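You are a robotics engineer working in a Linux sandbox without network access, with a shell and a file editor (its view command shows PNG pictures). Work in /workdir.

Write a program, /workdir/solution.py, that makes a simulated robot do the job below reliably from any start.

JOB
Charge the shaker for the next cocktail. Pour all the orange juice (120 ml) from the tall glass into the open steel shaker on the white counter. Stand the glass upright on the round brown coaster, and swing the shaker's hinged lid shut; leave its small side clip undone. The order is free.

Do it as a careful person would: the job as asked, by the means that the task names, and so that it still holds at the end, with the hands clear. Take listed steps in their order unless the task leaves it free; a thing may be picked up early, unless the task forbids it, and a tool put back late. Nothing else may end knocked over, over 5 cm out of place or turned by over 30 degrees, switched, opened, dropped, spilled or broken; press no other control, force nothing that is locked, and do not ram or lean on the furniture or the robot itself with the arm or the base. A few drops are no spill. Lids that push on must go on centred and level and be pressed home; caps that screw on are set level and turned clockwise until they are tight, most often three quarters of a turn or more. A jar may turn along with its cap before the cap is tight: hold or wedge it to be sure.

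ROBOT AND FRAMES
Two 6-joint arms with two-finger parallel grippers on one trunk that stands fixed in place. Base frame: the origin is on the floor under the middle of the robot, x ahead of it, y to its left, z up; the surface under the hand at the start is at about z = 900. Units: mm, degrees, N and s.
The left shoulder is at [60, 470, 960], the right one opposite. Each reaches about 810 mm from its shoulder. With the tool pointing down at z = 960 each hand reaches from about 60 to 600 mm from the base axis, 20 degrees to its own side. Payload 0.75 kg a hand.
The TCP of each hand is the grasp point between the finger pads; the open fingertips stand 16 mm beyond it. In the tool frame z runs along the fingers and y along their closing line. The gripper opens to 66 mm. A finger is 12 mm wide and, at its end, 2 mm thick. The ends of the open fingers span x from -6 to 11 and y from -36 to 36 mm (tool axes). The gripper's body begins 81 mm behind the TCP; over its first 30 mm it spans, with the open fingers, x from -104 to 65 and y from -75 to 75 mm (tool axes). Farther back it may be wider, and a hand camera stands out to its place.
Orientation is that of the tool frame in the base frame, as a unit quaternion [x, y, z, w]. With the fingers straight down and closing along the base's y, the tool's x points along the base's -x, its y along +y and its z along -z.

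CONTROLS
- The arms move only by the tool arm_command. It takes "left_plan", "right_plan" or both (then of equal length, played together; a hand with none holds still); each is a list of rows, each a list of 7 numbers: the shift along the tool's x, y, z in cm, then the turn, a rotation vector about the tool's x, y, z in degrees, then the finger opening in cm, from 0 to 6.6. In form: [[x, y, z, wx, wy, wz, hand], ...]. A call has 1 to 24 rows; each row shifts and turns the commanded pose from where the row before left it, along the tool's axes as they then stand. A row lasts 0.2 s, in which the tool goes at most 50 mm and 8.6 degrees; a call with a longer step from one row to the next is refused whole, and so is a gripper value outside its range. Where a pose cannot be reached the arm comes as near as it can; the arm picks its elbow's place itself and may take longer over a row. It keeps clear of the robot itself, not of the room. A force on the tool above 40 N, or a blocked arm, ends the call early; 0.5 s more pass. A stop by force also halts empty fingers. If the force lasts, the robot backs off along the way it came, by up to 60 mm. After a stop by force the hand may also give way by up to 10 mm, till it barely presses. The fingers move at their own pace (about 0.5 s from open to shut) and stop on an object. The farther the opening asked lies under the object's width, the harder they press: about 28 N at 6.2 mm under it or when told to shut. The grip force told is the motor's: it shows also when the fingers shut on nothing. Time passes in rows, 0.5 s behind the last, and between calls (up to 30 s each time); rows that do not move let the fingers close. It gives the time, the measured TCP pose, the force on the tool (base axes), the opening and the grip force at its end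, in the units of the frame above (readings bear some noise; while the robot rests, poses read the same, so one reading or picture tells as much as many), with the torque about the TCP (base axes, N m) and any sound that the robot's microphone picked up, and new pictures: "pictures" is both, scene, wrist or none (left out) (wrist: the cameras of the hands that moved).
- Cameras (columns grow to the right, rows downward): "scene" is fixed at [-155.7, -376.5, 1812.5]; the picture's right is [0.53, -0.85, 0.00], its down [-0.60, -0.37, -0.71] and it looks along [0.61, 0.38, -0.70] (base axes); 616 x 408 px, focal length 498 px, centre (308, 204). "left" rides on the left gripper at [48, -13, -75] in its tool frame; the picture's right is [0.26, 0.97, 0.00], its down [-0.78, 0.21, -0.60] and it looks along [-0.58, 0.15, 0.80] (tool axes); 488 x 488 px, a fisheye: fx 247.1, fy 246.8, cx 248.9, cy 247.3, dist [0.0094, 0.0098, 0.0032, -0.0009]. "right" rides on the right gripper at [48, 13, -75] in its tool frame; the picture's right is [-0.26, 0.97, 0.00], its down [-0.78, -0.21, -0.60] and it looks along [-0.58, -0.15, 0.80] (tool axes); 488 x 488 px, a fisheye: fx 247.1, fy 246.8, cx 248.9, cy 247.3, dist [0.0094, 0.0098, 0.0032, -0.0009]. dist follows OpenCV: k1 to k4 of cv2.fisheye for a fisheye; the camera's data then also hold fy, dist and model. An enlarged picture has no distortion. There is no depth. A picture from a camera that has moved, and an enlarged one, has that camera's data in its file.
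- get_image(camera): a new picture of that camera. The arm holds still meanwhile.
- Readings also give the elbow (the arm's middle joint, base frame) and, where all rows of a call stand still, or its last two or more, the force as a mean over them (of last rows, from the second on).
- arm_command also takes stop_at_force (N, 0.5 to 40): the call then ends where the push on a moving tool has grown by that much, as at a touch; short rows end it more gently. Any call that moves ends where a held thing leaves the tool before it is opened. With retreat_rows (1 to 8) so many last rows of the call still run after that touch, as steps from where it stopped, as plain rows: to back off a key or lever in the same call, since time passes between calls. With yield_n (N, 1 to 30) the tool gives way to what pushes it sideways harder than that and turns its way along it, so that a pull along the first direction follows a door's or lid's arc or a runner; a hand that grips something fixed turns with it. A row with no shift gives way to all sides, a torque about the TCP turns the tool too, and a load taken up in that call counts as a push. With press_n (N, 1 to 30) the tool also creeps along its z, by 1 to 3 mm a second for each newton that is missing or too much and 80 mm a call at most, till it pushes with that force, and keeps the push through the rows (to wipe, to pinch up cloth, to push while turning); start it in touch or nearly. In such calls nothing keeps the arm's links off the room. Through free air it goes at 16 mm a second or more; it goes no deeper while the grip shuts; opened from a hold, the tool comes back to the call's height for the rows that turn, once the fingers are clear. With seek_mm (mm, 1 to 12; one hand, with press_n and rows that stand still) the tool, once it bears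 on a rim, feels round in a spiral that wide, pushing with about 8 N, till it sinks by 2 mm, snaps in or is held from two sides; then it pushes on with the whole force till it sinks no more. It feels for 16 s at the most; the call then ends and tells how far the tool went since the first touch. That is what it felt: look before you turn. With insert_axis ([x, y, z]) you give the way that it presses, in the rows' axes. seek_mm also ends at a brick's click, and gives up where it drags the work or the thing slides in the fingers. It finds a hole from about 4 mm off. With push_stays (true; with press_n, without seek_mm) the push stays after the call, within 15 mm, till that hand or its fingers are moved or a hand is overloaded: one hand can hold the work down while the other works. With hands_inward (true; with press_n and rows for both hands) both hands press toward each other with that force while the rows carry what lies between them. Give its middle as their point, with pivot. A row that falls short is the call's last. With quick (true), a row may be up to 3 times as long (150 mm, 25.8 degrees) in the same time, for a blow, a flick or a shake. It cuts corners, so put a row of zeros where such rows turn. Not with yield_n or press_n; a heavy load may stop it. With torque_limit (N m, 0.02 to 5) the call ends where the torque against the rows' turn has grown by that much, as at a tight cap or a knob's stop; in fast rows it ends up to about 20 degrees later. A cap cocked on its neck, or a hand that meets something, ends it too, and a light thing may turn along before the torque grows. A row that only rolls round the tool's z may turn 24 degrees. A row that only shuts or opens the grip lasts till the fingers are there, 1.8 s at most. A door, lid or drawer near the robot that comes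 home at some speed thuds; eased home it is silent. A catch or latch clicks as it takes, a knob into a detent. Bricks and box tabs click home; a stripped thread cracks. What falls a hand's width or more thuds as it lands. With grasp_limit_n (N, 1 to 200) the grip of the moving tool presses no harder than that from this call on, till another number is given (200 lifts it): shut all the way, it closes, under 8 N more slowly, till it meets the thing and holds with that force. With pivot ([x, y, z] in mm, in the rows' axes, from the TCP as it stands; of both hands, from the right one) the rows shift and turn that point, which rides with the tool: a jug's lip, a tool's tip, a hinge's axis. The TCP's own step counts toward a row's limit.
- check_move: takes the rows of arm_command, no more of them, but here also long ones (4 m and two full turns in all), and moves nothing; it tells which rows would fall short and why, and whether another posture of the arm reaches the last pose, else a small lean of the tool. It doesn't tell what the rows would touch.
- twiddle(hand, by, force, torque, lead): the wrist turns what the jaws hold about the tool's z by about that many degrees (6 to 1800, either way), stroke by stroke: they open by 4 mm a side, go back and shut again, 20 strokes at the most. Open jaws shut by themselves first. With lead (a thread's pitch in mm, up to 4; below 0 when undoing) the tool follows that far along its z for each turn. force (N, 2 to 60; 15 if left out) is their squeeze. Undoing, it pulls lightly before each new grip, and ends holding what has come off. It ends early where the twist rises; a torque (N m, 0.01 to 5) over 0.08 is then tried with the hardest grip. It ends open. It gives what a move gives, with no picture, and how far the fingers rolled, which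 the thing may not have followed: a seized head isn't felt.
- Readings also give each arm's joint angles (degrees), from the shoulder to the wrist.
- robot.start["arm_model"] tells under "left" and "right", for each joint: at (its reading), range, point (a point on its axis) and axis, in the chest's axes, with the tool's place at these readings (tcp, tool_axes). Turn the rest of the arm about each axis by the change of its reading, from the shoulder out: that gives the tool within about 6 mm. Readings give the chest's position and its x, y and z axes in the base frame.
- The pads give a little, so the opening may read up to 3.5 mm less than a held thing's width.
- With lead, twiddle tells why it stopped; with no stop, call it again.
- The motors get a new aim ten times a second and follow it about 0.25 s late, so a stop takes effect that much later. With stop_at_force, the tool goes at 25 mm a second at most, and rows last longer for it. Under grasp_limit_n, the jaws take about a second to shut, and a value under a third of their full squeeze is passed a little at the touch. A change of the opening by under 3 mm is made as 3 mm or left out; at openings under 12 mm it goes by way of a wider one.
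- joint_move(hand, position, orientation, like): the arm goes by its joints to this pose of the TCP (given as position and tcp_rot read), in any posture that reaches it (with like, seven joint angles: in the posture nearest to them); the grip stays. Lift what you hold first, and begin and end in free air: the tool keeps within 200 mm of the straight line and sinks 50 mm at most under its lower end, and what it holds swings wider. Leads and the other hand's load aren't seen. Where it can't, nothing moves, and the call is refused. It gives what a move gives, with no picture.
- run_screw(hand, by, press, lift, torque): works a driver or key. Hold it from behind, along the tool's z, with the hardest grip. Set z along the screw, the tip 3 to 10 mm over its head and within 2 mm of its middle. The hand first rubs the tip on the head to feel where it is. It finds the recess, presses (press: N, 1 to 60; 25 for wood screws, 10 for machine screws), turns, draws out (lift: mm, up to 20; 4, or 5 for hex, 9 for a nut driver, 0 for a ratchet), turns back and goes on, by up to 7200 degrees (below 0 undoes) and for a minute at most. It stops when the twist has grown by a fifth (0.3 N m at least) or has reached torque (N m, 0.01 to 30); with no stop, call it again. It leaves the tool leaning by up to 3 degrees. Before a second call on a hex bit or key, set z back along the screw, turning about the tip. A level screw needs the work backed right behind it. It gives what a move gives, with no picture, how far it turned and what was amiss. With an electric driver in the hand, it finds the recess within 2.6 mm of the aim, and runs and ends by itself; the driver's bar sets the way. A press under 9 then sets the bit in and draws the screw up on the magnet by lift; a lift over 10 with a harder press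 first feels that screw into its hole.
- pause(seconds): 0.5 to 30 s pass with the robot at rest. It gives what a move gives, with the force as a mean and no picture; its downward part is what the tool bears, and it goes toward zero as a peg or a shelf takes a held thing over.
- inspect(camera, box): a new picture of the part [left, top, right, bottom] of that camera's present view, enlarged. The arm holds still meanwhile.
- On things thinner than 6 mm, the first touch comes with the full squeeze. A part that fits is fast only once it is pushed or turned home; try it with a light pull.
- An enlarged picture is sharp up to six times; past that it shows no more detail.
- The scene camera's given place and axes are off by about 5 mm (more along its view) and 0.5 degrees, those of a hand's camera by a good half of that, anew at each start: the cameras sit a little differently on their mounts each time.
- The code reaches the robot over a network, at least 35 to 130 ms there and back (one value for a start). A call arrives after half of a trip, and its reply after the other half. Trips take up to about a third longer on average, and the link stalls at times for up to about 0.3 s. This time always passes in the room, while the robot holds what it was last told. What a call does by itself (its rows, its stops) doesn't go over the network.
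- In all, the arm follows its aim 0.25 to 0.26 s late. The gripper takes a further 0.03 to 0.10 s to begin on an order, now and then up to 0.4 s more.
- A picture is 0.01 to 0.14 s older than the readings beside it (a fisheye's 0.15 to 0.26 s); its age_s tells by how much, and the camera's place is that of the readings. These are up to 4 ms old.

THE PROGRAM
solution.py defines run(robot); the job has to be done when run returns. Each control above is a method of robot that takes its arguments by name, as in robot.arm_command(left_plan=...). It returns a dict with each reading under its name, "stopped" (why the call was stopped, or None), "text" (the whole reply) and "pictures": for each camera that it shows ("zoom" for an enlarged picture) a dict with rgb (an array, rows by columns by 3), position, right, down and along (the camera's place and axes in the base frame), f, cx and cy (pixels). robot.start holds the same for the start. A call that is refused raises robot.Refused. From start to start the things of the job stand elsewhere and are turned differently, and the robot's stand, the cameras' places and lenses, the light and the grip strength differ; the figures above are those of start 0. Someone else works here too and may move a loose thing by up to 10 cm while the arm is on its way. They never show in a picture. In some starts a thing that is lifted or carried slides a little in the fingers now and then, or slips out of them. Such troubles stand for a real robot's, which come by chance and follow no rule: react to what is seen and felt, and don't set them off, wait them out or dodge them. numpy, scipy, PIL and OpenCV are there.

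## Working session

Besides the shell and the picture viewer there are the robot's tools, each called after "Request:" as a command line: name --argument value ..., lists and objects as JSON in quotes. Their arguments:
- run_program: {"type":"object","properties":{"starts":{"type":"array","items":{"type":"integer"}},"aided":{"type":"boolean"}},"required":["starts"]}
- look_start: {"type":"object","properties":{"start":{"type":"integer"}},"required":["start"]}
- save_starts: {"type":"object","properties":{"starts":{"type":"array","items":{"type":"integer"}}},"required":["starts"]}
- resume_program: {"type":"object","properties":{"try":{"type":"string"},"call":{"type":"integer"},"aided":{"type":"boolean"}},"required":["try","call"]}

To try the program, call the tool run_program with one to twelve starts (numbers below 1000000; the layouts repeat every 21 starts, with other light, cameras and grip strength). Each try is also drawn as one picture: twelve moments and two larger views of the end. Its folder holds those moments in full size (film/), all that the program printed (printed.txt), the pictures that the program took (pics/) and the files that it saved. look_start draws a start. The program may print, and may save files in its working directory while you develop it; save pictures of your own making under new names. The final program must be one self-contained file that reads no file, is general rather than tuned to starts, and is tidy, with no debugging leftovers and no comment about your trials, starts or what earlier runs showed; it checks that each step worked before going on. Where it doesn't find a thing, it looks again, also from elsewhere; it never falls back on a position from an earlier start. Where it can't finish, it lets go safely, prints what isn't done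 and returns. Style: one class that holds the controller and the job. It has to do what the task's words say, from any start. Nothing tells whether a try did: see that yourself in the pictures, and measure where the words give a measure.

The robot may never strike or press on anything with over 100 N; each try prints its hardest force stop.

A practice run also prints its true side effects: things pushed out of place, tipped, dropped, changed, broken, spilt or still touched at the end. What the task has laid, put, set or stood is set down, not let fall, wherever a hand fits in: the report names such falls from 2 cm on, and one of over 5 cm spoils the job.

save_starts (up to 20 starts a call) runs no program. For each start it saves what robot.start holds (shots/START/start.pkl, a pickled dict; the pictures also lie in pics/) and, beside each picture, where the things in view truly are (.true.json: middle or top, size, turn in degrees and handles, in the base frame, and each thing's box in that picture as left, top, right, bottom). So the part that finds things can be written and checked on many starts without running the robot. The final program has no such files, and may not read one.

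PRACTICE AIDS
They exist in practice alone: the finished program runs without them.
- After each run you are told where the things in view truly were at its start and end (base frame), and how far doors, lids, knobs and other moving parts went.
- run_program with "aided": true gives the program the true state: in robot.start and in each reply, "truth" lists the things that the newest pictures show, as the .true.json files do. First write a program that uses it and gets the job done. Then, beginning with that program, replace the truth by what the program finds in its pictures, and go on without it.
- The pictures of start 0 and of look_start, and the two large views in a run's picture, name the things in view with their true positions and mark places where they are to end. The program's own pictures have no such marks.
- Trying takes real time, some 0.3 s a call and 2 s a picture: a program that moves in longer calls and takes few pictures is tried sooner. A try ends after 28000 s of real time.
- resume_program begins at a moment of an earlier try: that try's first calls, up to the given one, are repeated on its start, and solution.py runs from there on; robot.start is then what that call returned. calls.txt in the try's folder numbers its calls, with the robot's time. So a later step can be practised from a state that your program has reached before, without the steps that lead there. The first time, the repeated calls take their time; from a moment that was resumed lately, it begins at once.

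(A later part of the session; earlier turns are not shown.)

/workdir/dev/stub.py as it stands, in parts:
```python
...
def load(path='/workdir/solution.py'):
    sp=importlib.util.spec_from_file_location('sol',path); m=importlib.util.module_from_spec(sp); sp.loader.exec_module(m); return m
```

Request:
run_program --starts '[4,1,3,5,6,8,9,10]' --aided true

```text
start 4: the program ran to its end; ended at 158 s after 133 calls; force stops 5, the hardest at 40 N; side effects: highball tipped; spilled 91 ml or g; highball is still touched; something was spilt; picture: runs/011_start4/film.png
truly, at the start (base frame, mm): tall glass middle [474.0, -72.0, 975.0], turned -108.0 degrees; left steel shaker middle [598.0, 224.0, 982.0], turned -93.0 degrees; coaster middle [613.0, -137.0, 903.0], turned -170.0 degrees; left steel shaker lid middle [654.0, 221.0, 1115.0], turned to 95.0 degrees (shut 0.0, open 105.0); spirit measure middle [500.0, 347.0, 944.0], turned -90.0 degrees; left steel shaker clip middle [531.0, 181.0, 1039.0], turned to 50.0 degrees (shut 0.0, open 50.0)
truly, at the end (base frame, mm): tall glass middle [245.0, -464.0, 1159.0], turned 98.0 degrees; left steel shaker middle [598.0, 224.0, 982.0], turned -93.0 degrees; coaster middle [587.0, -180.0, 903.0], turned -172.0 degrees; left steel shaker lid middle [654.0, 221.0, 1115.0], turned to 95.0 degrees (shut 0.0, open 105.0); spirit measure middle [500.0, 347.0, 944.0], turned -90.0 degrees; left steel shaker clip middle [531.0, 181.0, 1039.0], turned to 50.0 degrees (shut 0.0, open 50.0)
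truly, parts that move: left steel shaker lid turns from 0 (shut) to 105 (open) degrees: 95 at the start, 95 to 95 on the way, 95 at the end; left steel shaker clip turns from 0 (shut) to 50 (open) degrees: 50 at the start, 50 to 50 on the way, 50 at the end
[22] STOP joint_move stopped (left hand): the force on the tool passed its limit at 40 N (the readings are from after the stop); the commanded pose is now the measured one
the left arm was stopped: stopped (left hand): the force on the tool passed its limit at 40 N (the readings are from after the stop); the commanded pose is now the measured one
[24] STOP joint_move stopped (left hand): the force on the tool passed its limit at 40 N (the readings are from after the stop); the commanded pose is now the measured one
the left arm was stopped: stopped (left hand): the force on the tool passed its limit at 40 N (the readings are from after the stop); the commanded pose is now the measured one
[26] STOP joint_move stopped (left hand): the force on the tool passed its limit at 40 N (the readings are from after the stop); the commanded pose is now the measured one
the left arm was stopped: stopped (left hand): the force on the tool passed its limit at 40 N (the readings are from after the stop); the commanded pose is now the measured one
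[74] STOP arm_command stopped in row 20 (right hand): the force on the tool passed its limit at 40 N (the readings are from after the stop); the commanded pose is now the measured one
the right arm was stopped: stopped in row 20 (right hand): the force on the tool passed its limit at 40 N (the readings are from after the stop); the commanded pose is now the measured one
the coaster is not where it was
[89] STOP arm_command stopped in row 18 (right hand): the force on the tool passed its limit at 40 N (the readings are from after the stop); the commanded pose is now the measured one
the right arm was stopped: stopped in row 18 (right hand): the force on the tool passed its limit at 40 N (the readings are from after the stop); the commanded pose is now the measured one

start 1: the program ran to its end; ended at 93 s after 79 calls; force stops 6, the hardest at 40 N; side effects: highball is still touched; picture: runs/011_start1/film.png
truly, at the start (base frame, mm): tall glass middle [375.0, 77.0, 975.0], turned 72.0 degrees; left steel shaker middle [501.0, 122.0, 982.0], turned -164.0 degrees; coaster middle [558.0, -136.0, 903.0], turned -168.0 degrees; left steel shaker lid middle [516.0, 67.0, 1115.0], turned to 95.0 degrees (shut 0.0, open 105.0); spirit measure middle [450.0, 400.0, 944.0], turned -90.0 degrees; left steel shaker clip middle [438.0, 171.0, 1039.0], turned to 50.0 degrees (shut 0.0, open 50.0)
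truly, at the end (base frame, mm): tall glass middle [591.0, 7.0, 978.0], turned 85.0 degrees; left steel shaker middle [497.0, 140.0, 982.0], turned -159.0 degrees; coaster middle [558.0, -136.0, 903.0], turned -168.0 degrees; left steel shaker lid middle [511.0, 103.0, 1114.0], turned to 77.5 degrees (shut 0.0, open 105.0); left steel shaker clip middle [431.0, 184.0, 1039.0], turned to 50.0 degrees (shut 0.0, open 50.0); spirit measure middle [450.0, 400.0, 944.0], turned -90.0 degrees
truly, parts that move: left steel shaker lid turns from 0 (shut) to 105 (open) degrees: 95 at the start, 77.5 to 95 on the way, 77.5 at the end; left steel shaker clip turns from 0 (shut) to 50 (open) degrees: 50 at the start, 50 to 50 on the way, 50 at the end
^^^^^^^^^^^^^^^^^
  File "solution.py", line 736, in call
    reply = self.note(method(**arguments))
                      ~~~~~~^^^^^^^^^^^^^
  File "solution.py", line 1124, in g
    try: rep=f(**k)
             ~^^^^^
           ~~~~~~~~~~~~^^
Refused: it found no way there; nothing moved

During handling of the above exception, another exception occurred:

Traceback (most recent call last):
  File "solution.py", line 1166, in run
    try: J.run()
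         ~~~~~^^
  File "solution.py", line 1097, in run
    self.park(hand)
    ~~~~~~~~~^^^^^^
  File "solution.py", line 1160, in g
    try: return getattr(ShakerJob,name)(s,*a,**k)
                ~~~~~~~~~~~~~~~~~~~~~~~^^^^^^^^^^
  File "solution.py", line 783, in park
    self.travel(hand, self.home[hand] + self.state[BLOCK[hand]])
    ~~~~~~~~~~~^^^^^^^^^^^^^^^^^^^^^^^^^^^^^^^^^^^^^^^^^^^^^^^^^
  File "solution.py", line 1160, in g
    try: return getattr(ShakerJob,name)(s,*a,**k)
                ~~~~~~~~~~~~~~~~~~~~~~~^^^^^^^^^^
  File "solution.py", line 779, in travel
    self.swing(hand, stop)
    ~~~~~~~~~~^^^^^^^^^^^^
  File "solution.py", line 774, in swing
    self.swing(hand, (self.joints(hand) + joints) / 2.0, splits - 1)
    ~~~~~~~~~~^^^^^^^^^^^^^^^^^^^^^^^^^^^^^^^^^^^^^^^^^^^^^^^^^^^^^^
  File "solution.py", line 774, in swing
    self.swing(hand, (self.joints(hand) + joints) / 2.0, splits - 1)
    ~~~~~~~~~~^^^^^^^^^^^^^^^^^^^^^^^^^^^^^^^^^^^^^^^^^^^^^^^^^^^^^^
  File "solution.py", line 767, in swing
    self.call(hand, self.robot.joint_move, hand=hand, position=aim[:3, 3].tolist(),
    ~~~~~~~~~^^^^^^^^^^^^^^^^^^^^^^^^^^^^^^^^^^^^^^^^^^^^^^^^^^^^^^^^^^^^^^^^^^^^^^
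  File "solution.py", line 745, in call
    raise RuntimeError(f"the {hand} arm was stopped: {reply['stopped']}")
RuntimeError: the right arm was stopped: stopped (right hand): the force on the tool passed its limit at 40 N (the readings are from after the stop); the commanded pose is now the measured one

start 3: the program ran to its end; ended at 150 s after 109 calls; force stops 0; side effects: none; picture: runs/011_start3/film.png
truly, at the start (base frame, mm): tall glass middle [357.0, -114.0, 975.0], turned 1.0 degrees; left steel shaker middle [516.0, 50.0, 982.0], turned 145.0 degrees; coaster middle [581.0, -225.0, 903.0], turned 54.0 degrees; left steel shaker lid middle [483.0, 5.0, 1115.0], turned to 95.0 degrees (shut 0.0, open 105.0); spirit measure middle [404.0, 200.0, 944.0], turned -90.0 degrees; left steel shaker clip middle [515.0, 130.0, 1039.0], turned to 50.0 degrees (shut 0.0, open 50.0)
truly, at the end (base frame, mm): tall glass middle [363.0, -49.0, 975.0], turned 10.0 degrees; left steel shaker middle [516.0, 50.0, 982.0], turned 145.0 degrees; coaster middle [581.0, -225.0, 903.0], turned 54.0 degrees; left steel shaker lid middle [519.0, 55.0, 1058.0], turned to -0.0 degrees (shut 0.0, open 105.0); spirit measure middle [404.0, 200.0, 944.0], turned -90.0 degrees; left steel shaker clip middle [515.0, 130.0, 1039.0], turned to 50.0 degrees (shut 0.0, open 50.0)
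truly, parts that move: left steel shaker lid turns from 0 (shut) to 105 (open) degrees: 95 at the start, -0 to 95 on the way, -0 at the end; left steel shaker clip turns from 0 (shut) to 50 (open) degrees: 50 at the start, 50 to 50 on the way, 50 at the end
the glass is not where it was
the glass is not where it was
there is no room or reach for it

start 5: the program ran to its end; ended at 117 s after 94 calls; force stops 0; side effects: none; picture: runs/011_start5/film.png
truly, at the start (base frame, mm): tall glass middle [513.0, -53.0, 975.0], turned 66.0 degrees; left steel shaker middle [380.0, 123.0, 982.0], turned 176.0 degrees; coaster middle [579.0, -179.0, 903.0], turned 18.0 degrees; left steel shaker lid middle [376.0, 67.0, 1115.0], turned to 95.0 degrees (shut 0.0, open 105.0); spirit measure middle [450.0, 393.0, 944.0], turned -90.0 degrees; left steel shaker clip middle [338.0, 191.0, 1039.0], turned to 50.0 degrees (shut 0.0, open 50.0)
truly, at the end (base frame, mm): tall glass middle [580.0, -179.0, 981.0], turned 53.0 degrees; left steel shaker middle [380.0, 123.0, 982.0], turned 177.0 degrees; coaster middle [579.0, -178.0, 903.0], turned 18.0 degrees; left steel shaker lid middle [380.0, 129.0, 1058.0], turned to -0.0 degrees (shut 0.0, open 105.0); spirit measure middle [450.0, 393.0, 944.0], turned -90.0 degrees; left steel shaker clip middle [337.0, 191.0, 1039.0], turned to 50.0 degrees (shut 0.0, open 50.0)
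truly, parts that move: left steel shaker lid turns from 0 (shut) to 105 (open) degrees: 95 at the start, -0 to 100.1 on the way, -0 at the end; left steel shaker clip turns from 0 (shut) to 50 (open) degrees: 50 at the start, 50 to 50 on the way, 50 at the end

start 6: the program ran to its end; ended at 102 s after 73 calls; force stops 0; side effects: none; picture: runs/011_start6/film.png
truly, at the start (base frame, mm): tall glass middle [362.0, -203.0, 975.0], turned -108.0 degrees; left steel shaker middle [431.0, -78.0, 982.0], turned -163.0 degrees; coaster middle [504.0, -375.0, 903.0], turned 16.0 degrees; left steel shaker lid middle [447.0, -132.0, 1115.0], turned to 95.0 degrees (shut 0.0, open 105.0); spirit measure middle [331.0, 200.0, 944.0], turned -90.0 degrees
truly, at the end (base frame, mm): tall glass middle [506.0, -374.0, 981.0], turned -120.0 degrees; left steel shaker middle [431.0, -78.0, 982.0], turned -163.0 degrees; coaster middle [506.0, -375.0, 903.0], turned 15.0 degrees; left steel shaker lid middle [429.0, -73.0, 1058.0], turned to -0.0 degrees (shut 0.0, open 105.0); spirit measure middle [331.0, 200.0, 944.0], turned -90.0 degrees
truly, parts that move: left steel shaker lid turns from 0 (shut) to 105 (open) degrees: 95 at the start, -0 to 95 on the way, -0 at the end; left steel shaker clip turns from 0 (shut) to 50 (open) degrees: 50 at the start, 50 to 50 on the way, 50 at the end

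start 8: the program ran to its end; ended at 100 s after 95 calls; force stops 10, the hardest at 40 N; side effects: highball tipped; highball is still touched; something was spilt; picture: runs/011_start8/film.png
truly, at the start (base frame, mm): tall glass middle [317.0, -151.0, 975.0], turned 26.0 degrees; left steel shaker middle [431.0, 165.0, 982.0], turned -81.0 degrees; coaster middle [630.0, -286.0, 903.0], turned -1.0 degrees; left steel shaker lid middle [486.0, 174.0, 1115.0], turned to 95.0 degrees (shut 0.0, open 105.0); spirit measure middle [450.0, 282.0, 944.0], turned -90.0 degrees; left steel shaker clip middle [374.0, 109.0, 1039.0], turned to 50.0 degrees (shut 0.0, open 50.0)
truly, at the end (base frame, mm): tall glass middle [280.0, 103.0, 965.0], turned -60.0 degrees; left steel shaker middle [461.0, 136.0, 982.0], turned -62.0 degrees; coaster middle [630.0, -286.0, 903.0], turned -1.0 degrees; left steel shaker lid middle [508.0, 160.0, 1115.0], turned to 91.7 degrees (shut 0.0, open 105.0); left steel shaker clip middle [425.0, 64.0, 1039.0], turned to 50.0 degrees (shut 0.0, open 50.0); spirit measure middle [450.0, 282.0, 944.0], turned -90.0 degrees
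truly, parts that move: left steel shaker lid turns from 0 (shut) to 105 (open) degrees: 95 at the start, 91.7 to 95 on the way, 91.7 at the end; left steel shaker clip turns from 0 (shut) to 50 (open) degrees: 50 at the start, 50 to 50 on the way, 50 at the end
d one
[89] STOP joint_move stopped (right hand): the force on the tool passed its limit at 40 N (the readings are from after the stop); the commanded pose is now the measured one
the right arm was stopped: stopped (right hand): the force on the tool passed its limit at 40 N (the readings are from after the stop); the commanded pose is now the measured one
[91] STOP joint_move stopped (right hand): the force on the tool passed its limit at 40 N (the readings are from after the stop); the commanded pose is now the measured one
the right arm was stopped: stopped (right hand): the force on the tool passed its limit at 40 N (the readings are from after the stop); the commanded pose is now the measured one
[92] STOP joint_move stopped (right hand): the force on the tool passed its limit at 40 N (the readings are from after the stop); the commanded pose is now the measured one
[92] Traceback (most recent call last):
  File "solution.py", line 1166, in run
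    try: J.run()
         ~~~~~^^
  File "solution.py", line 1097, in run
    self.park(hand)
    ~~~~~~~~~^^^^^^
  File "solution.py", line 1160, in g
    try: return getattr(ShakerJob,name)(s,*a,**k)
                ~~~~~~~~~~~~~~~~~~~~~~~^^^^^^^^^^
  File "solution.py", line 783, in park
    self.travel(hand, self.home[hand] + self.state[BLOCK[hand]])
    ~~~~~~~~~~~^^^^^^^^^^^^^^^^^^^^^^^^^^^^^^^^^^^^^^^^^^^^^^^^^
  File "solution.py", line 1160, in g
    try: return getattr(ShakerJob,name)(s,*a,**k)
                ~~~~~~~~~~~~~~~~~~~~~~~^^^^^^^^^^
  File "solution.py", line 779, in travel
    self.swing(hand, stop)
    ~~~~~~~~~~^^^^^^^^^^^^
  File "solution.py", line 767, in swing
    self.call(hand, self.robot.joint_move, hand=hand, position=aim[:3, 3].tolist(),
    ~~~~~~~~~^^^^^^^^^^^^^^^^^^^^^^^^^^^^^^^^^^^^^^^^^^^^^^^^^^^^^^^^^^^^^^^^^^^^^^
              orientation=Rotation.from_matrix(aim[:3, :3]).as_quat().tolist(),
              ^^^^^^^^^^^^^^^^^^^^^^^^^^^^^^^^^^^^^^^^^^^^^^^^^^^^^^^^^^^^^^^^^
              like=np.insert((joints - self.state[BLOCK[hand]]) * JOINT_SIGN[hand], 2, 0.0).tolist())
              ^^^^^^^^^^^^^^^^^^^^^^^^^^^^^^^^^^^^^^^^^^^^^^^^^^^^^^^^^^^^^^^^^^^^^^^^^^^^^^^^^^^^^^^
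  File "solution.py", line 745, in call
    raise RuntimeError(f"the {hand} arm was stopped: {reply['stopped']}")
RuntimeError: the right arm was stopped: stopped (right hand): the force on the tool passed its limit at 40 N (the readings are from after the stop); the commanded pose is now the measured one

start 9: the program ran to its end; ended at 104 s after 75 calls; force stops 0; side effects: none; picture: runs/011_start9/film.png
truly, at the start (base frame, mm): tall glass middle [401.0, -250.0, 975.0], turned 148.0 degrees; left steel shaker middle [329.0, 92.0, 982.0], turned 84.0 degrees; coaster middle [635.0, -231.0, 903.0], turned 162.0 degrees; left steel shaker lid middle [273.0, 98.0, 1115.0], turned to 95.0 degrees (shut 0.0, open 105.0); left steel shaker clip middle [399.0, 131.0, 1039.0], turned to 50.0 degrees (shut 0.0, open 50.0); spirit measure middle [450.0, 201.0, 944.0], turned -90.0 degrees
truly, at the end (base frame, mm): tall glass middle [638.0, -233.0, 981.0], turned 167.0 degrees; left steel shaker middle [329.0, 92.0, 982.0], turned 84.0 degrees; coaster middle [636.0, -231.0, 903.0], turned 162.0 degrees; left steel shaker lid middle [335.0, 91.0, 1058.0], turned to -0.0 degrees (shut 0.0, open 105.0); left steel shaker clip middle [399.0, 131.0, 1039.0], turned to 50.0 degrees (shut 0.0, open 50.0); spirit measure middle [450.0, 201.0, 944.0], turned -90.0 degrees
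truly, parts that move: left steel shaker lid turns from 0 (shut) to 105 (open) degrees: 95 at the start, -0 to 95 on the way, -0 at the end; left steel shaker clip turns from 0 (shut) to 50 (open) degrees: 50 at the start, 50 to 50 on the way, 50 at the end

start 10: the program ran to its end; ended at 136 s after 94 calls; force stops 6, the hardest at 40 N; side effects: highball tipped; highball is still touched; picture: runs/011_start10/film.png
truly, at the start (base frame, mm): tall glass middle [587.0, -73.0, 975.0], turned -159.0 degrees; left steel shaker middle [532.0, 97.0, 982.0], turned -76.0 degrees; coaster middle [421.0, -149.0, 903.0], turned -98.0 degrees; left steel shaker lid middle [587.0, 111.0, 1115.0], turned to 95.0 degrees (shut 0.0, open 105.0); spirit measure middle [450.0, 325.0, 944.0], turned -90.0 degrees
truly, at the end (base frame, mm): tall glass middle [297.0, -469.0, 1165.0], turned 105.0 degrees; left steel shaker middle [532.0, 97.0, 982.0], turned -76.0 degrees; coaster middle [421.0, -149.0, 903.0], turned -98.0 degrees; left steel shaker lid middle [527.0, 96.0, 1058.0], turned to -0.0 degrees (shut 0.0, open 105.0)
truly, parts that move: left steel shaker lid turns from 0 (shut) to 105 (open) degrees: 95 at the start, -0 to 95 on the way, -0 at the end; left steel shaker clip turns from 0 (shut) to 50 (open) degrees: 50 at the start, 50 to 50 on the way, 50 at the end
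[40] STOP arm_command stopped in row 15 (right hand): the force on the tool passed its limit at 40 N (the readings are from after the stop); the commanded pose is now the measured one
the right arm was stopped: stopped in row 15 (right hand): the force on the tool passed its limit at 40 N (the readings are from after the stop); the commanded pose is now the measured one
[42] STOP joint_move stopped (right hand): the force on the tool passed its limit at 40 N (the readings are from after the stop); the commanded pose is now the measured one
the right arm was stopped: stopped (right hand): the force on the tool passed its limit at 40 N (the readings are from after the stop); the commanded pose is now the measured one
[55] STOP arm_command stopped in row 15 (right hand): the force on the tool passed its limit at 40 N (the readings are from after the stop); the commanded pose is now the measured one
the right arm was stopped: stopped in row 15 (right hand): the force on the tool passed its limit at 40 N (the readings are from after the stop); the commanded pose is now the measured one
[57] STOP joint_move stopped (right hand): the force on the tool passed its limit at 40 N (the readings are from after the stop); the commanded pose is now the measured one
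the right arm was stopped: stopped (right hand): the force on the tool passed its limit at 40 N (the readings are from after the stop); the commanded pose is now the measured one
[59] STOP joint_move stopped (right hand): the force on the tool passed its limit at 40 N (the readings are from after the stop); the commanded pose is now the measured one
the right arm was stopped: stopped (right hand): the force on the tool passed its limit at 40 N (the readings are from after the stop); the commanded pose is now the measured one
[61] STOP joint_move stopped (right hand): the force on the tool passed its limit at 40 N (the readings are from after the stop); the commanded pose is now the measured one
the right arm was stopped: stopped (right hand): the force on the tool passed its limit at 40 N (the readings are from after the stop); the commanded pose is now the measured one
```

```bash
cd /workdir
cat > dev/calls.py <<'E'
import pickle,sys,numpy as np
C=pickle.load(open(f'/workdir/runs/{sys.argv[1]}/log.pkl','rb'))['calls']
for rng in sys.argv[2:]:
    a,b=map(int,rng.split('-'))
    for i in range(a,b+1):
        n,k,r=C[i-1]
        if n not in('arm_command','joint_move'): continue
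        h=k.get('hand') or ('left' if 'left_plan' in k else 'right')
        I=lambda v:np.round(v).astype(int).tolist()
        g=[t for t in r.get('truth') or [] if 'glass' in t['name']]
        print(i,'%.1f'%r['time'],h[0],'J'+str(I(np.delete(k['like'],2))) if n=='joint_move' else 'rows%d'%len(k[h+'_plan']),'q',I(np.delete(r[h+'_joint angles'],2)),'p',I(r[h+'_position']),'F',I(r[h+'_contact_force']),'w',r[h+'_width'],'STOP' if r['stopped'] else '',r.get('heard') or '')
E
for s in 4 1 8 10; do echo == $s; grep -v "match\|find\|fingers\|park\|travel" runs/011_start$s/dev.txt | awk '/STOP/{c++} c<2' | tail -12 | cut -c1-190; done
```

```text
== 4
[14 18s]   fit glass left m 0.83 sh 1.00 su 0.8 err [10 10  0] tilt 0/0
[16 19s]   fit glass left m 0.83 sh 1.00 su 0.8 err [ 9 10  0] tilt 0/0
[20 25s]   fit glass left m 0.72 sh 1.00 su 0.4 err [ 9 11 -1] tilt 1/0
[21 25s]   fit shaker scene m 0.71 sh 1.00 su 0.3 err [11 14  0] yaw 1
[21 25s]  plan {'cost': 3, 'hand': 'left', 'gap': 21, 'bearing': 9, 'side': -78, 'offset': 0} [0 0 0] [-28   2  99  85  36 -93] [-38  23  76  87  75  22]
[21 25s] REFUSED joint_move it found no way there; nothing moved [ 42.   0.   0.  86. -60.  39.  66.]
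[22 27s] STOP joint_move stopped (left hand): the force on the tool passed its limit at 40 N (the readings are from after the stop); the commanded pose is now the measured one
[22 27s] SETBACK in pour_juice the left arm was stopped: stopped (left hand): the force on the tool passed its limit at 40 N (the readings are from after the stop); the commanded pose is now
[22 27s] pour_juice
[23 27s]   fit shaker scene m 0.70 sh 0.97 su 0.3 err [11 13  0] yaw 1
[23 27s]  plan {'cost': 3, 'hand': 'left', 'gap': 21, 'bearing': 9, 'side': -78, 'offset': 0} [0 0 0] [-28   2  99  85  36 -93] [-38  23  76  87  75  22]
[23 27s] REFUSED joint_move it found no way there; nothing moved [ 42.   2.   0.  81. -52.  39.  57.]
== 1
[54 71s]   fit glass right m 0.53 sh 0.79 su 1.2 err [ 3 -8 -3] tilt 3/1
[54 71s] lower_glass
[55 72s] TRUTH moved shaker [501.0, 128.0, 982.0] [500.0, 135.0, 982.0] yaw -161.0 -159.0 tilt 0
[55 72s] TRUTH lid 78.9 77.8
[56 73s] TRUTH moved shaker [500.0, 135.0, 982.0] [498.0, 138.0, 982.0] yaw -159.0 -159.0 tilt 0
[62 82s] STOP arm_command stopped in row 6 (right hand): the force on the tool passed its limit at 40 N (the readings are from after the stop); the commanded pose is now the measured one
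[62 82s] SETBACK in lower_glass the right arm was stopped: stopped in row 6 (right hand): the force on the tool passed its limit at 40 N (the readings are from after the stop); the commanded
[62 82s] SETBACK in stand_glass the right arm was stopped: stopped in row 6 (right hand): the force on the tool passed its limit at 40 N (the readings are from after the stop); the commanded
[62 82s] stand_glass
[62 82s]  plan {'cost': 32, 'hand': 'right', 'gap': 4, 'bearing': 95} [0 0 0] [  27   50   53   86   67 -100] [ 33  60  24  78  64 -80]
[62 82s] REFUSED joint_move it found no way there; nothing moved [ 26.  35.   0.  61.  68.  53. -79.]
[62 82s] REFUSED joint_move it found no way there; nothing moved [ 30.  48.   0.  49. -14.  -4.   3.]
== 8
[54 60s]   fit shaker scene m 0.72 sh 1.00 su 0.4 err [ 4 -1  0] yaw 1
[54 60s]  plan {'cost': 7, 'hand': 'right', 'gap': 24, 'bearing': 52, 'side': -78, 'offset': 0} [0 0 0] [ 73  43  39 -59  25  59] [61 41 44 44 19 75]
[54 60s] REFUSED joint_move it found no way there; nothing moved [ 65.   4.   0.  84. -42.  18.  46.]
[58 65s]   fit shaker scene m 0.73 sh 1.00 su 0.2 err [ 4 -1  0] yaw 1
[59 65s]   fit glass right m 0.70 sh 1.00 su 0.7 err [ 2 -2 -4] tilt 1/3
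[62 70s] STOP arm_command stopped in row 3 (right hand): the force on the tool passed its limit at 40 N (the readings are from after the stop); the commanded pose is now the measured one
[62 70s] SETBACK in pour_juice the right arm was stopped: stopped in row 3 (right hand): the force on the tool passed its limit at 40 N (the readings are from after the stop); the commanded 
[62 70s] pour_juice
[63 70s]   fit shaker scene m 0.73 sh 1.00 su 0.2 err [ 4 -2  0] yaw 1
[63 70s]  plan {'cost': 7, 'hand': 'right', 'gap': 25, 'bearing': 52, 'side': -78, 'offset': 0} [0 0 0] [ 73  43  39 -62  24  62] [61 41 43 39 19 80]
[65 72s]   fit shaker scene m 0.73 sh 1.00 su 0.1 err [ 4 -2  0] yaw 1
[66 72s]   fit glass right m 0.76 sh 1.00 su 2.0 err [ 0 -3 -2] tilt 2/1
== 10
[19 20s]   fit glass right m 0.79 sh 1.00 su 1.0 err [-2  3  0] tilt 0/0
[23 26s]   fit glass right m 0.78 sh 1.00 su 0.7 err [-3  4  0] tilt 0/0
[24 26s]   fit shaker scene m 0.81 sh 1.00 su 0.4 err [-2  4  0] yaw -0
[24 26s]  plan {'cost': 7, 'hand': 'right', 'gap': 20, 'bearing': 51, 'side': -78, 'offset': 0} [0 0 0] [ 61  40  41 -25  24  26] [47 45 38 71 34 50]
[24 26s] REFUSED joint_move it found no way there; nothing moved [ 49.   8.   0.  81. -16.   6.   9.]
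[28 31s]   fit shaker scene m 0.74 sh 0.81 su 0.4 err [-2  3  0] yaw -0
[29 31s]   fit glass right m 0.78 sh 1.00 su 0.2 err [-6  5 -5] tilt 0/1
[40 63s] STOP arm_command stopped in row 15 (right hand): the force on the tool passed its limit at 40 N (the readings are from after the stop); the commanded pose is now the measured one
[40 63s] SETBACK in pour_juice the right arm was stopped: stopped in row 15 (right hand): the force on the tool passed its limit at 40 N (the readings are from after the stop); the commanded
[40 63s] pour_juice
[41 63s]   fit shaker scene m 0.70 sh 0.85 su 0.2 err [-2  4  0] yaw -0
[41 63s]  plan {'cost': 7, 'hand': 'right', 'gap': 20, 'bearing': 51, 'side': -78, 'offset': 0} [0 0 0] [ 61  40  41 -25  24  26] [47 45 38 71 34 50]
```

```bash
cd /workdir; echo 4; python dev/calls.py 011_start4 19-27 72-74; echo 8; python dev/calls.py 011_start8 55-63; echo 10; python dev/calls.py 011_start10 25-42; echo 1; python dev/calls.py 011_start1 50-62; grep "plan\|TRUTH\|travel" runs/011_start1/dev.txt | head -16 | cut -c1-200
```

```text
4
19 24.7 l rows10 q [44, 34, 73, -78, -22, 75] p [498, -61, 1053] F [3, -1, -13] w 58.5  
22 26.8 l J[43, 17, 80, -69, 8, 70] q [44, 30, 76, -73, -8, 72] p [530, -22, 1063] F [-7, 8, 1] w 58.5 STOP 
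24 29.0 l J[43, 16, 79, -63, 16, 64] q [44, 29, 78, -65, 3, 66] p [556, 12, 1049] F [-6, 8, 2] w 58.5 STOP 
26 31.4 l J[42, 18, 74, -60, 27, 62] q [43, 28, 75, -65, 18, 66] p [586, 60, 1055] F [1, 0, 0] w 58.5 STOP 
72 89.3 r rows5 q [33, 27, 90, 13, -25, -16] p [617, -126, 1054] F [13, 14, 31] w 59.9  
73 93.1 r rows16 q [33, 28, 92, 10, -30, -14] p [616, -129, 1047] F [-7, 0, 38] w 59.6  
74 97.5 r rows22 q [33, 29, 93, 9, -34, -13] p [616, -129, 1042] F [3, 3, -1] w 59.6 STOP 
8
55 62.0 r J[47, 4, 104, -19, -8, 24] q [48, 4, 105, -18, -8, 22] p [433, -50, 1118] F [3, 0, -14] w 58.5  
56 63.2 r J[65, 4, 84, -42, 18, 46] q [65, 4, 84, -40, 18, 45] p [335, 30, 1229] F [3, 1, -12] w 58.5  
57 64.9 r J[72, 43, 39, -56, 26, 61] q [72, 43, 39, -56, 26, 61] p [355, 201, 1159] F [-5, -29, -6] w 58.5  
60 66.4 r rows2 q [72, 43, 38, -58, 25, 63] p [356, 203, 1161] F [-5, -21, -4] w 58.5  
61 69.2 r rows10 q [71, 43, 38, -40, 25, 76] p [349, 207, 1143] F [8, 33, -1] w 58.5  
62 70.2 r rows8 q [71, 43, 39, -41, 25, 78] p [351, 207, 1136] F [2, 1, -1] w 58.5 STOP 
10
25 28.2 r J[40, 19, 81, -46, -10, 37] q [40, 19, 81, -48, -10, 39] p [541, -38, 1165] F [16, 14, -7] w 58.0  
26 29.6 r J[49, 8, 81, -16, 6, 9] q [49, 8, 81, -18, 6, 10] p [458, -22, 1234] F [9, 12, -4] w 58.2  
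27 31.2 r J[61, 40, 41, -27, 23, 23] q [61, 39, 42, -27, 23, 24] p [443, 146, 1162] F [-12, -31, -13] w 58.2  
30 32.7 r rows2 q [61, 39, 41, -28, 23, 24] p [444, 146, 1163] F [4, 11, 4] w 58.2  
31 35.3 r rows10 q [59, 39, 40, -2, 26, 29] p [439, 147, 1152] F [0, 2, -1] w 58.2  
32 38.7 r rows14 q [55, 39, 47, 27, 22, 25] p [444, 145, 1120] F [3, 6, 2] w 58.2  
33 39.7 r rows2 q [56, 40, 47, 25, 22, 28] p [443, 148, 1108] F [4, 3, 3] w 58.2  
34 44.5 r rows21 q [53, 41, 48, 48, 24, 27] p [444, 147, 1101] F [-9, -10, -2] w 58.2  
35 45.8 r rows3 q [53, 41, 47, 48, 24, 26] p [446, 147, 1109] F [-2, -1, -8] w 58.2  
36 49.9 r rows17 q [51, 42, 44, 60, 29, 33] p [455, 142, 1123] F [-18, -19, -5] w 58.0  
37 52.7 r rows11 q [47, 45, 38, 69, 33, 48] p [475, 131, 1145] F [-23, -20, -6] w 58.0  
38 56.3 r rows15 q [47, 45, 38, 69, 33, 48] p [475, 131, 1146] F [-19, -17, -5] w 58.0  
39 59.9 r rows15 q [56, 40, 46, 22, 23, 27] p [444, 149, 1109] F [-5, -8, -12] w 58.0  
40 63.3 r rows15 q [61, 40, 40, -20, 24, 25] p [440, 151, 1154] F [1, -1, -1] w 58.0 STOP 
42 65.3 r J[61, 40, 41, -27, 23, 23] q [61, 40, 41, -25, 24, 23] p [443, 148, 1158] F [-6, -12, -5] w 58.0 STOP 
1
50 68.8 r J[27, 26, 85, -85, -69, 67] q [27, 26, 85, -86, -69, 67] p [452, -60, 1076] F [-18, -7, -3] w 58.3  
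51 70.6 r J[34, 56, 35, -96, -63, 91] q [34, 56, 36, -97, -63, 91] p [521, 49, 1049] F [-28, -23, -5] w 58.5  
55 72.3 r rows3 q [34, 59, 32, -100, -63, 94] p [524, 56, 1026] F [-29, -23, -4] w 58.3  
56 73.3 r rows2 q [34, 60, 30, -100, -63, 94] p [521, 59, 1027] F [-29, -22, -3] w 58.3  
57 75.3 r rows7 q [34, 60, 35, -98, -62, 89] p [520, 59, 996] F [-6, -6, 1] w 58.3  
58 76.5 r rows3 q [34, 60, 36, -98, -62, 88] p [520, 59, 993] F [8, 2, 3] w 58.3  
59 77.7 r rows3 q [34, 61, 36, -97, -62, 87] p [520, 59, 985] F [-16, -13, -1] w 58.3  
60 79.1 r rows4 q [35, 61, 36, -97, -62, 87] p [520, 59, 983] F [-21, -16, -4] w 58.3  
61 80.5 r rows4 q [35, 62, 36, -97, -62, 86] p [520, 60, 976] F [-20, -13, 0] w 58.3  
62 82.5 r rows6 q [35, 61, 37, -96, -62, 85] p [519, 60, 973] F [-13, -7, -1] w 58.3 STOP 
[8 0s]  plan {'cost': 1, 'hand': 'right', 'gap': 21, 'bearing': 59} [0 0 0] [ 59  12 124   0 -42   0] [ 59  23  97   0 -25   0]
[8 0s] travel right
[25 26s]  plan {'cost': 15, 'hand': 'right', 'gap': 12, 'bearing': 77, 'side': -90, 'offset': -9} [0 0 0] [ 54  33  56  75  24 -77] [48 40 52 98 34 20]
[25 26s] travel right
[42 59s]  plan {'cost': 0, 'hand': 'right', 'gap': 27, 'bearing': 33} [0 0 0] [ 33  12 122   0 -39   0] [ 33  18 103   0 -26   0]
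[42 59s] travel right
[49 65s]  plan {'cost': 21, 'hand': 'right', 'gap': 9, 'bearing': 95} [0 0 0] [ 26  49  57 -89 -68  75] [ 33  56  35 -95 -62  91]
[49 65s] travel right
[51 71s] TRUTH moved shaker [501.0, 122.0, 982.0] [501.0, 128.0, 982.0] yaw -164.0 -161.0 tilt 0
[51 71s] TRUTH lid 95.0 78.9
[55 72s] TRUTH moved shaker [501.0, 128.0, 982.0] [500.0, 135.0, 982.0] yaw -161.0 -159.0 tilt 0
[55 72s] TRUTH lid 78.9 77.8
[56 73s] TRUTH moved shaker [500.0, 135.0, 982.0] [498.0, 138.0, 982.0] yaw -159.0 -159.0 tilt 0
[62 82s]  plan {'cost': 32, 'hand': 'right', 'gap': 4, 'bearing': 95} [0 0 0] [  27   50   53   86   67 -100] [ 33  60  24  78  64 -80]
[62 82s] travel right
[63 84s] SETBACK in travel the right arm was stopped: stopped (right hand): the force on the tool passed its limit at 40 N (the readings are from after the stop); the commanded pose is now the measure
```

```bash
cd /workdir; ls dev runs; wc -l dev/p*.py
```

```text
dev:
build.sh
calls.py
core_motion.py
core_vision.py
ed.py
final.py
fitmodel.py
id_0_left.pkl
id_0_right.pkl
id_13_left.pkl
id_13_right.pkl
id_21_left.pkl
id_21_right.pkl
ident.py
ident2.py
kin.py
mean_left.pkl
mean_right.pkl
mont.py
p0_head.py
p1_geometry.py
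p2_vision.py
p3_plan.py
p4_motion.py
p5_job.py
p9_dev.py
sag.npy
stub.py
summ.py
t_fing.py
t_hand.py
t_lid.py
t_plan.py
t_plan2.py
t_sag.py
t_search.py
test1.py
tmp.py
vis.py

runs:
003_start7
004_start14
004_start7
005_start0
006_start1
006_start11
006_start13
006_start17
006_start2
006_start3
006_start4
006_start5
007_start0
007_start13
007_start21
008_start0
008_start13
008_start21
009_start0
010_start0
010_start2
010_start7
011_start1
011_start10
011_start3
011_start4
011_start5
011_start6
011_start8
011_start9
  106 dev/p0_head.py
   99 dev/p1_geometry.py
  319 dev/p2_vision.py
  198 dev/p3_plan.py
  184 dev/p4_motion.py
  197 dev/p5_job.py
   66 dev/p9_dev.py
 1169 total
```

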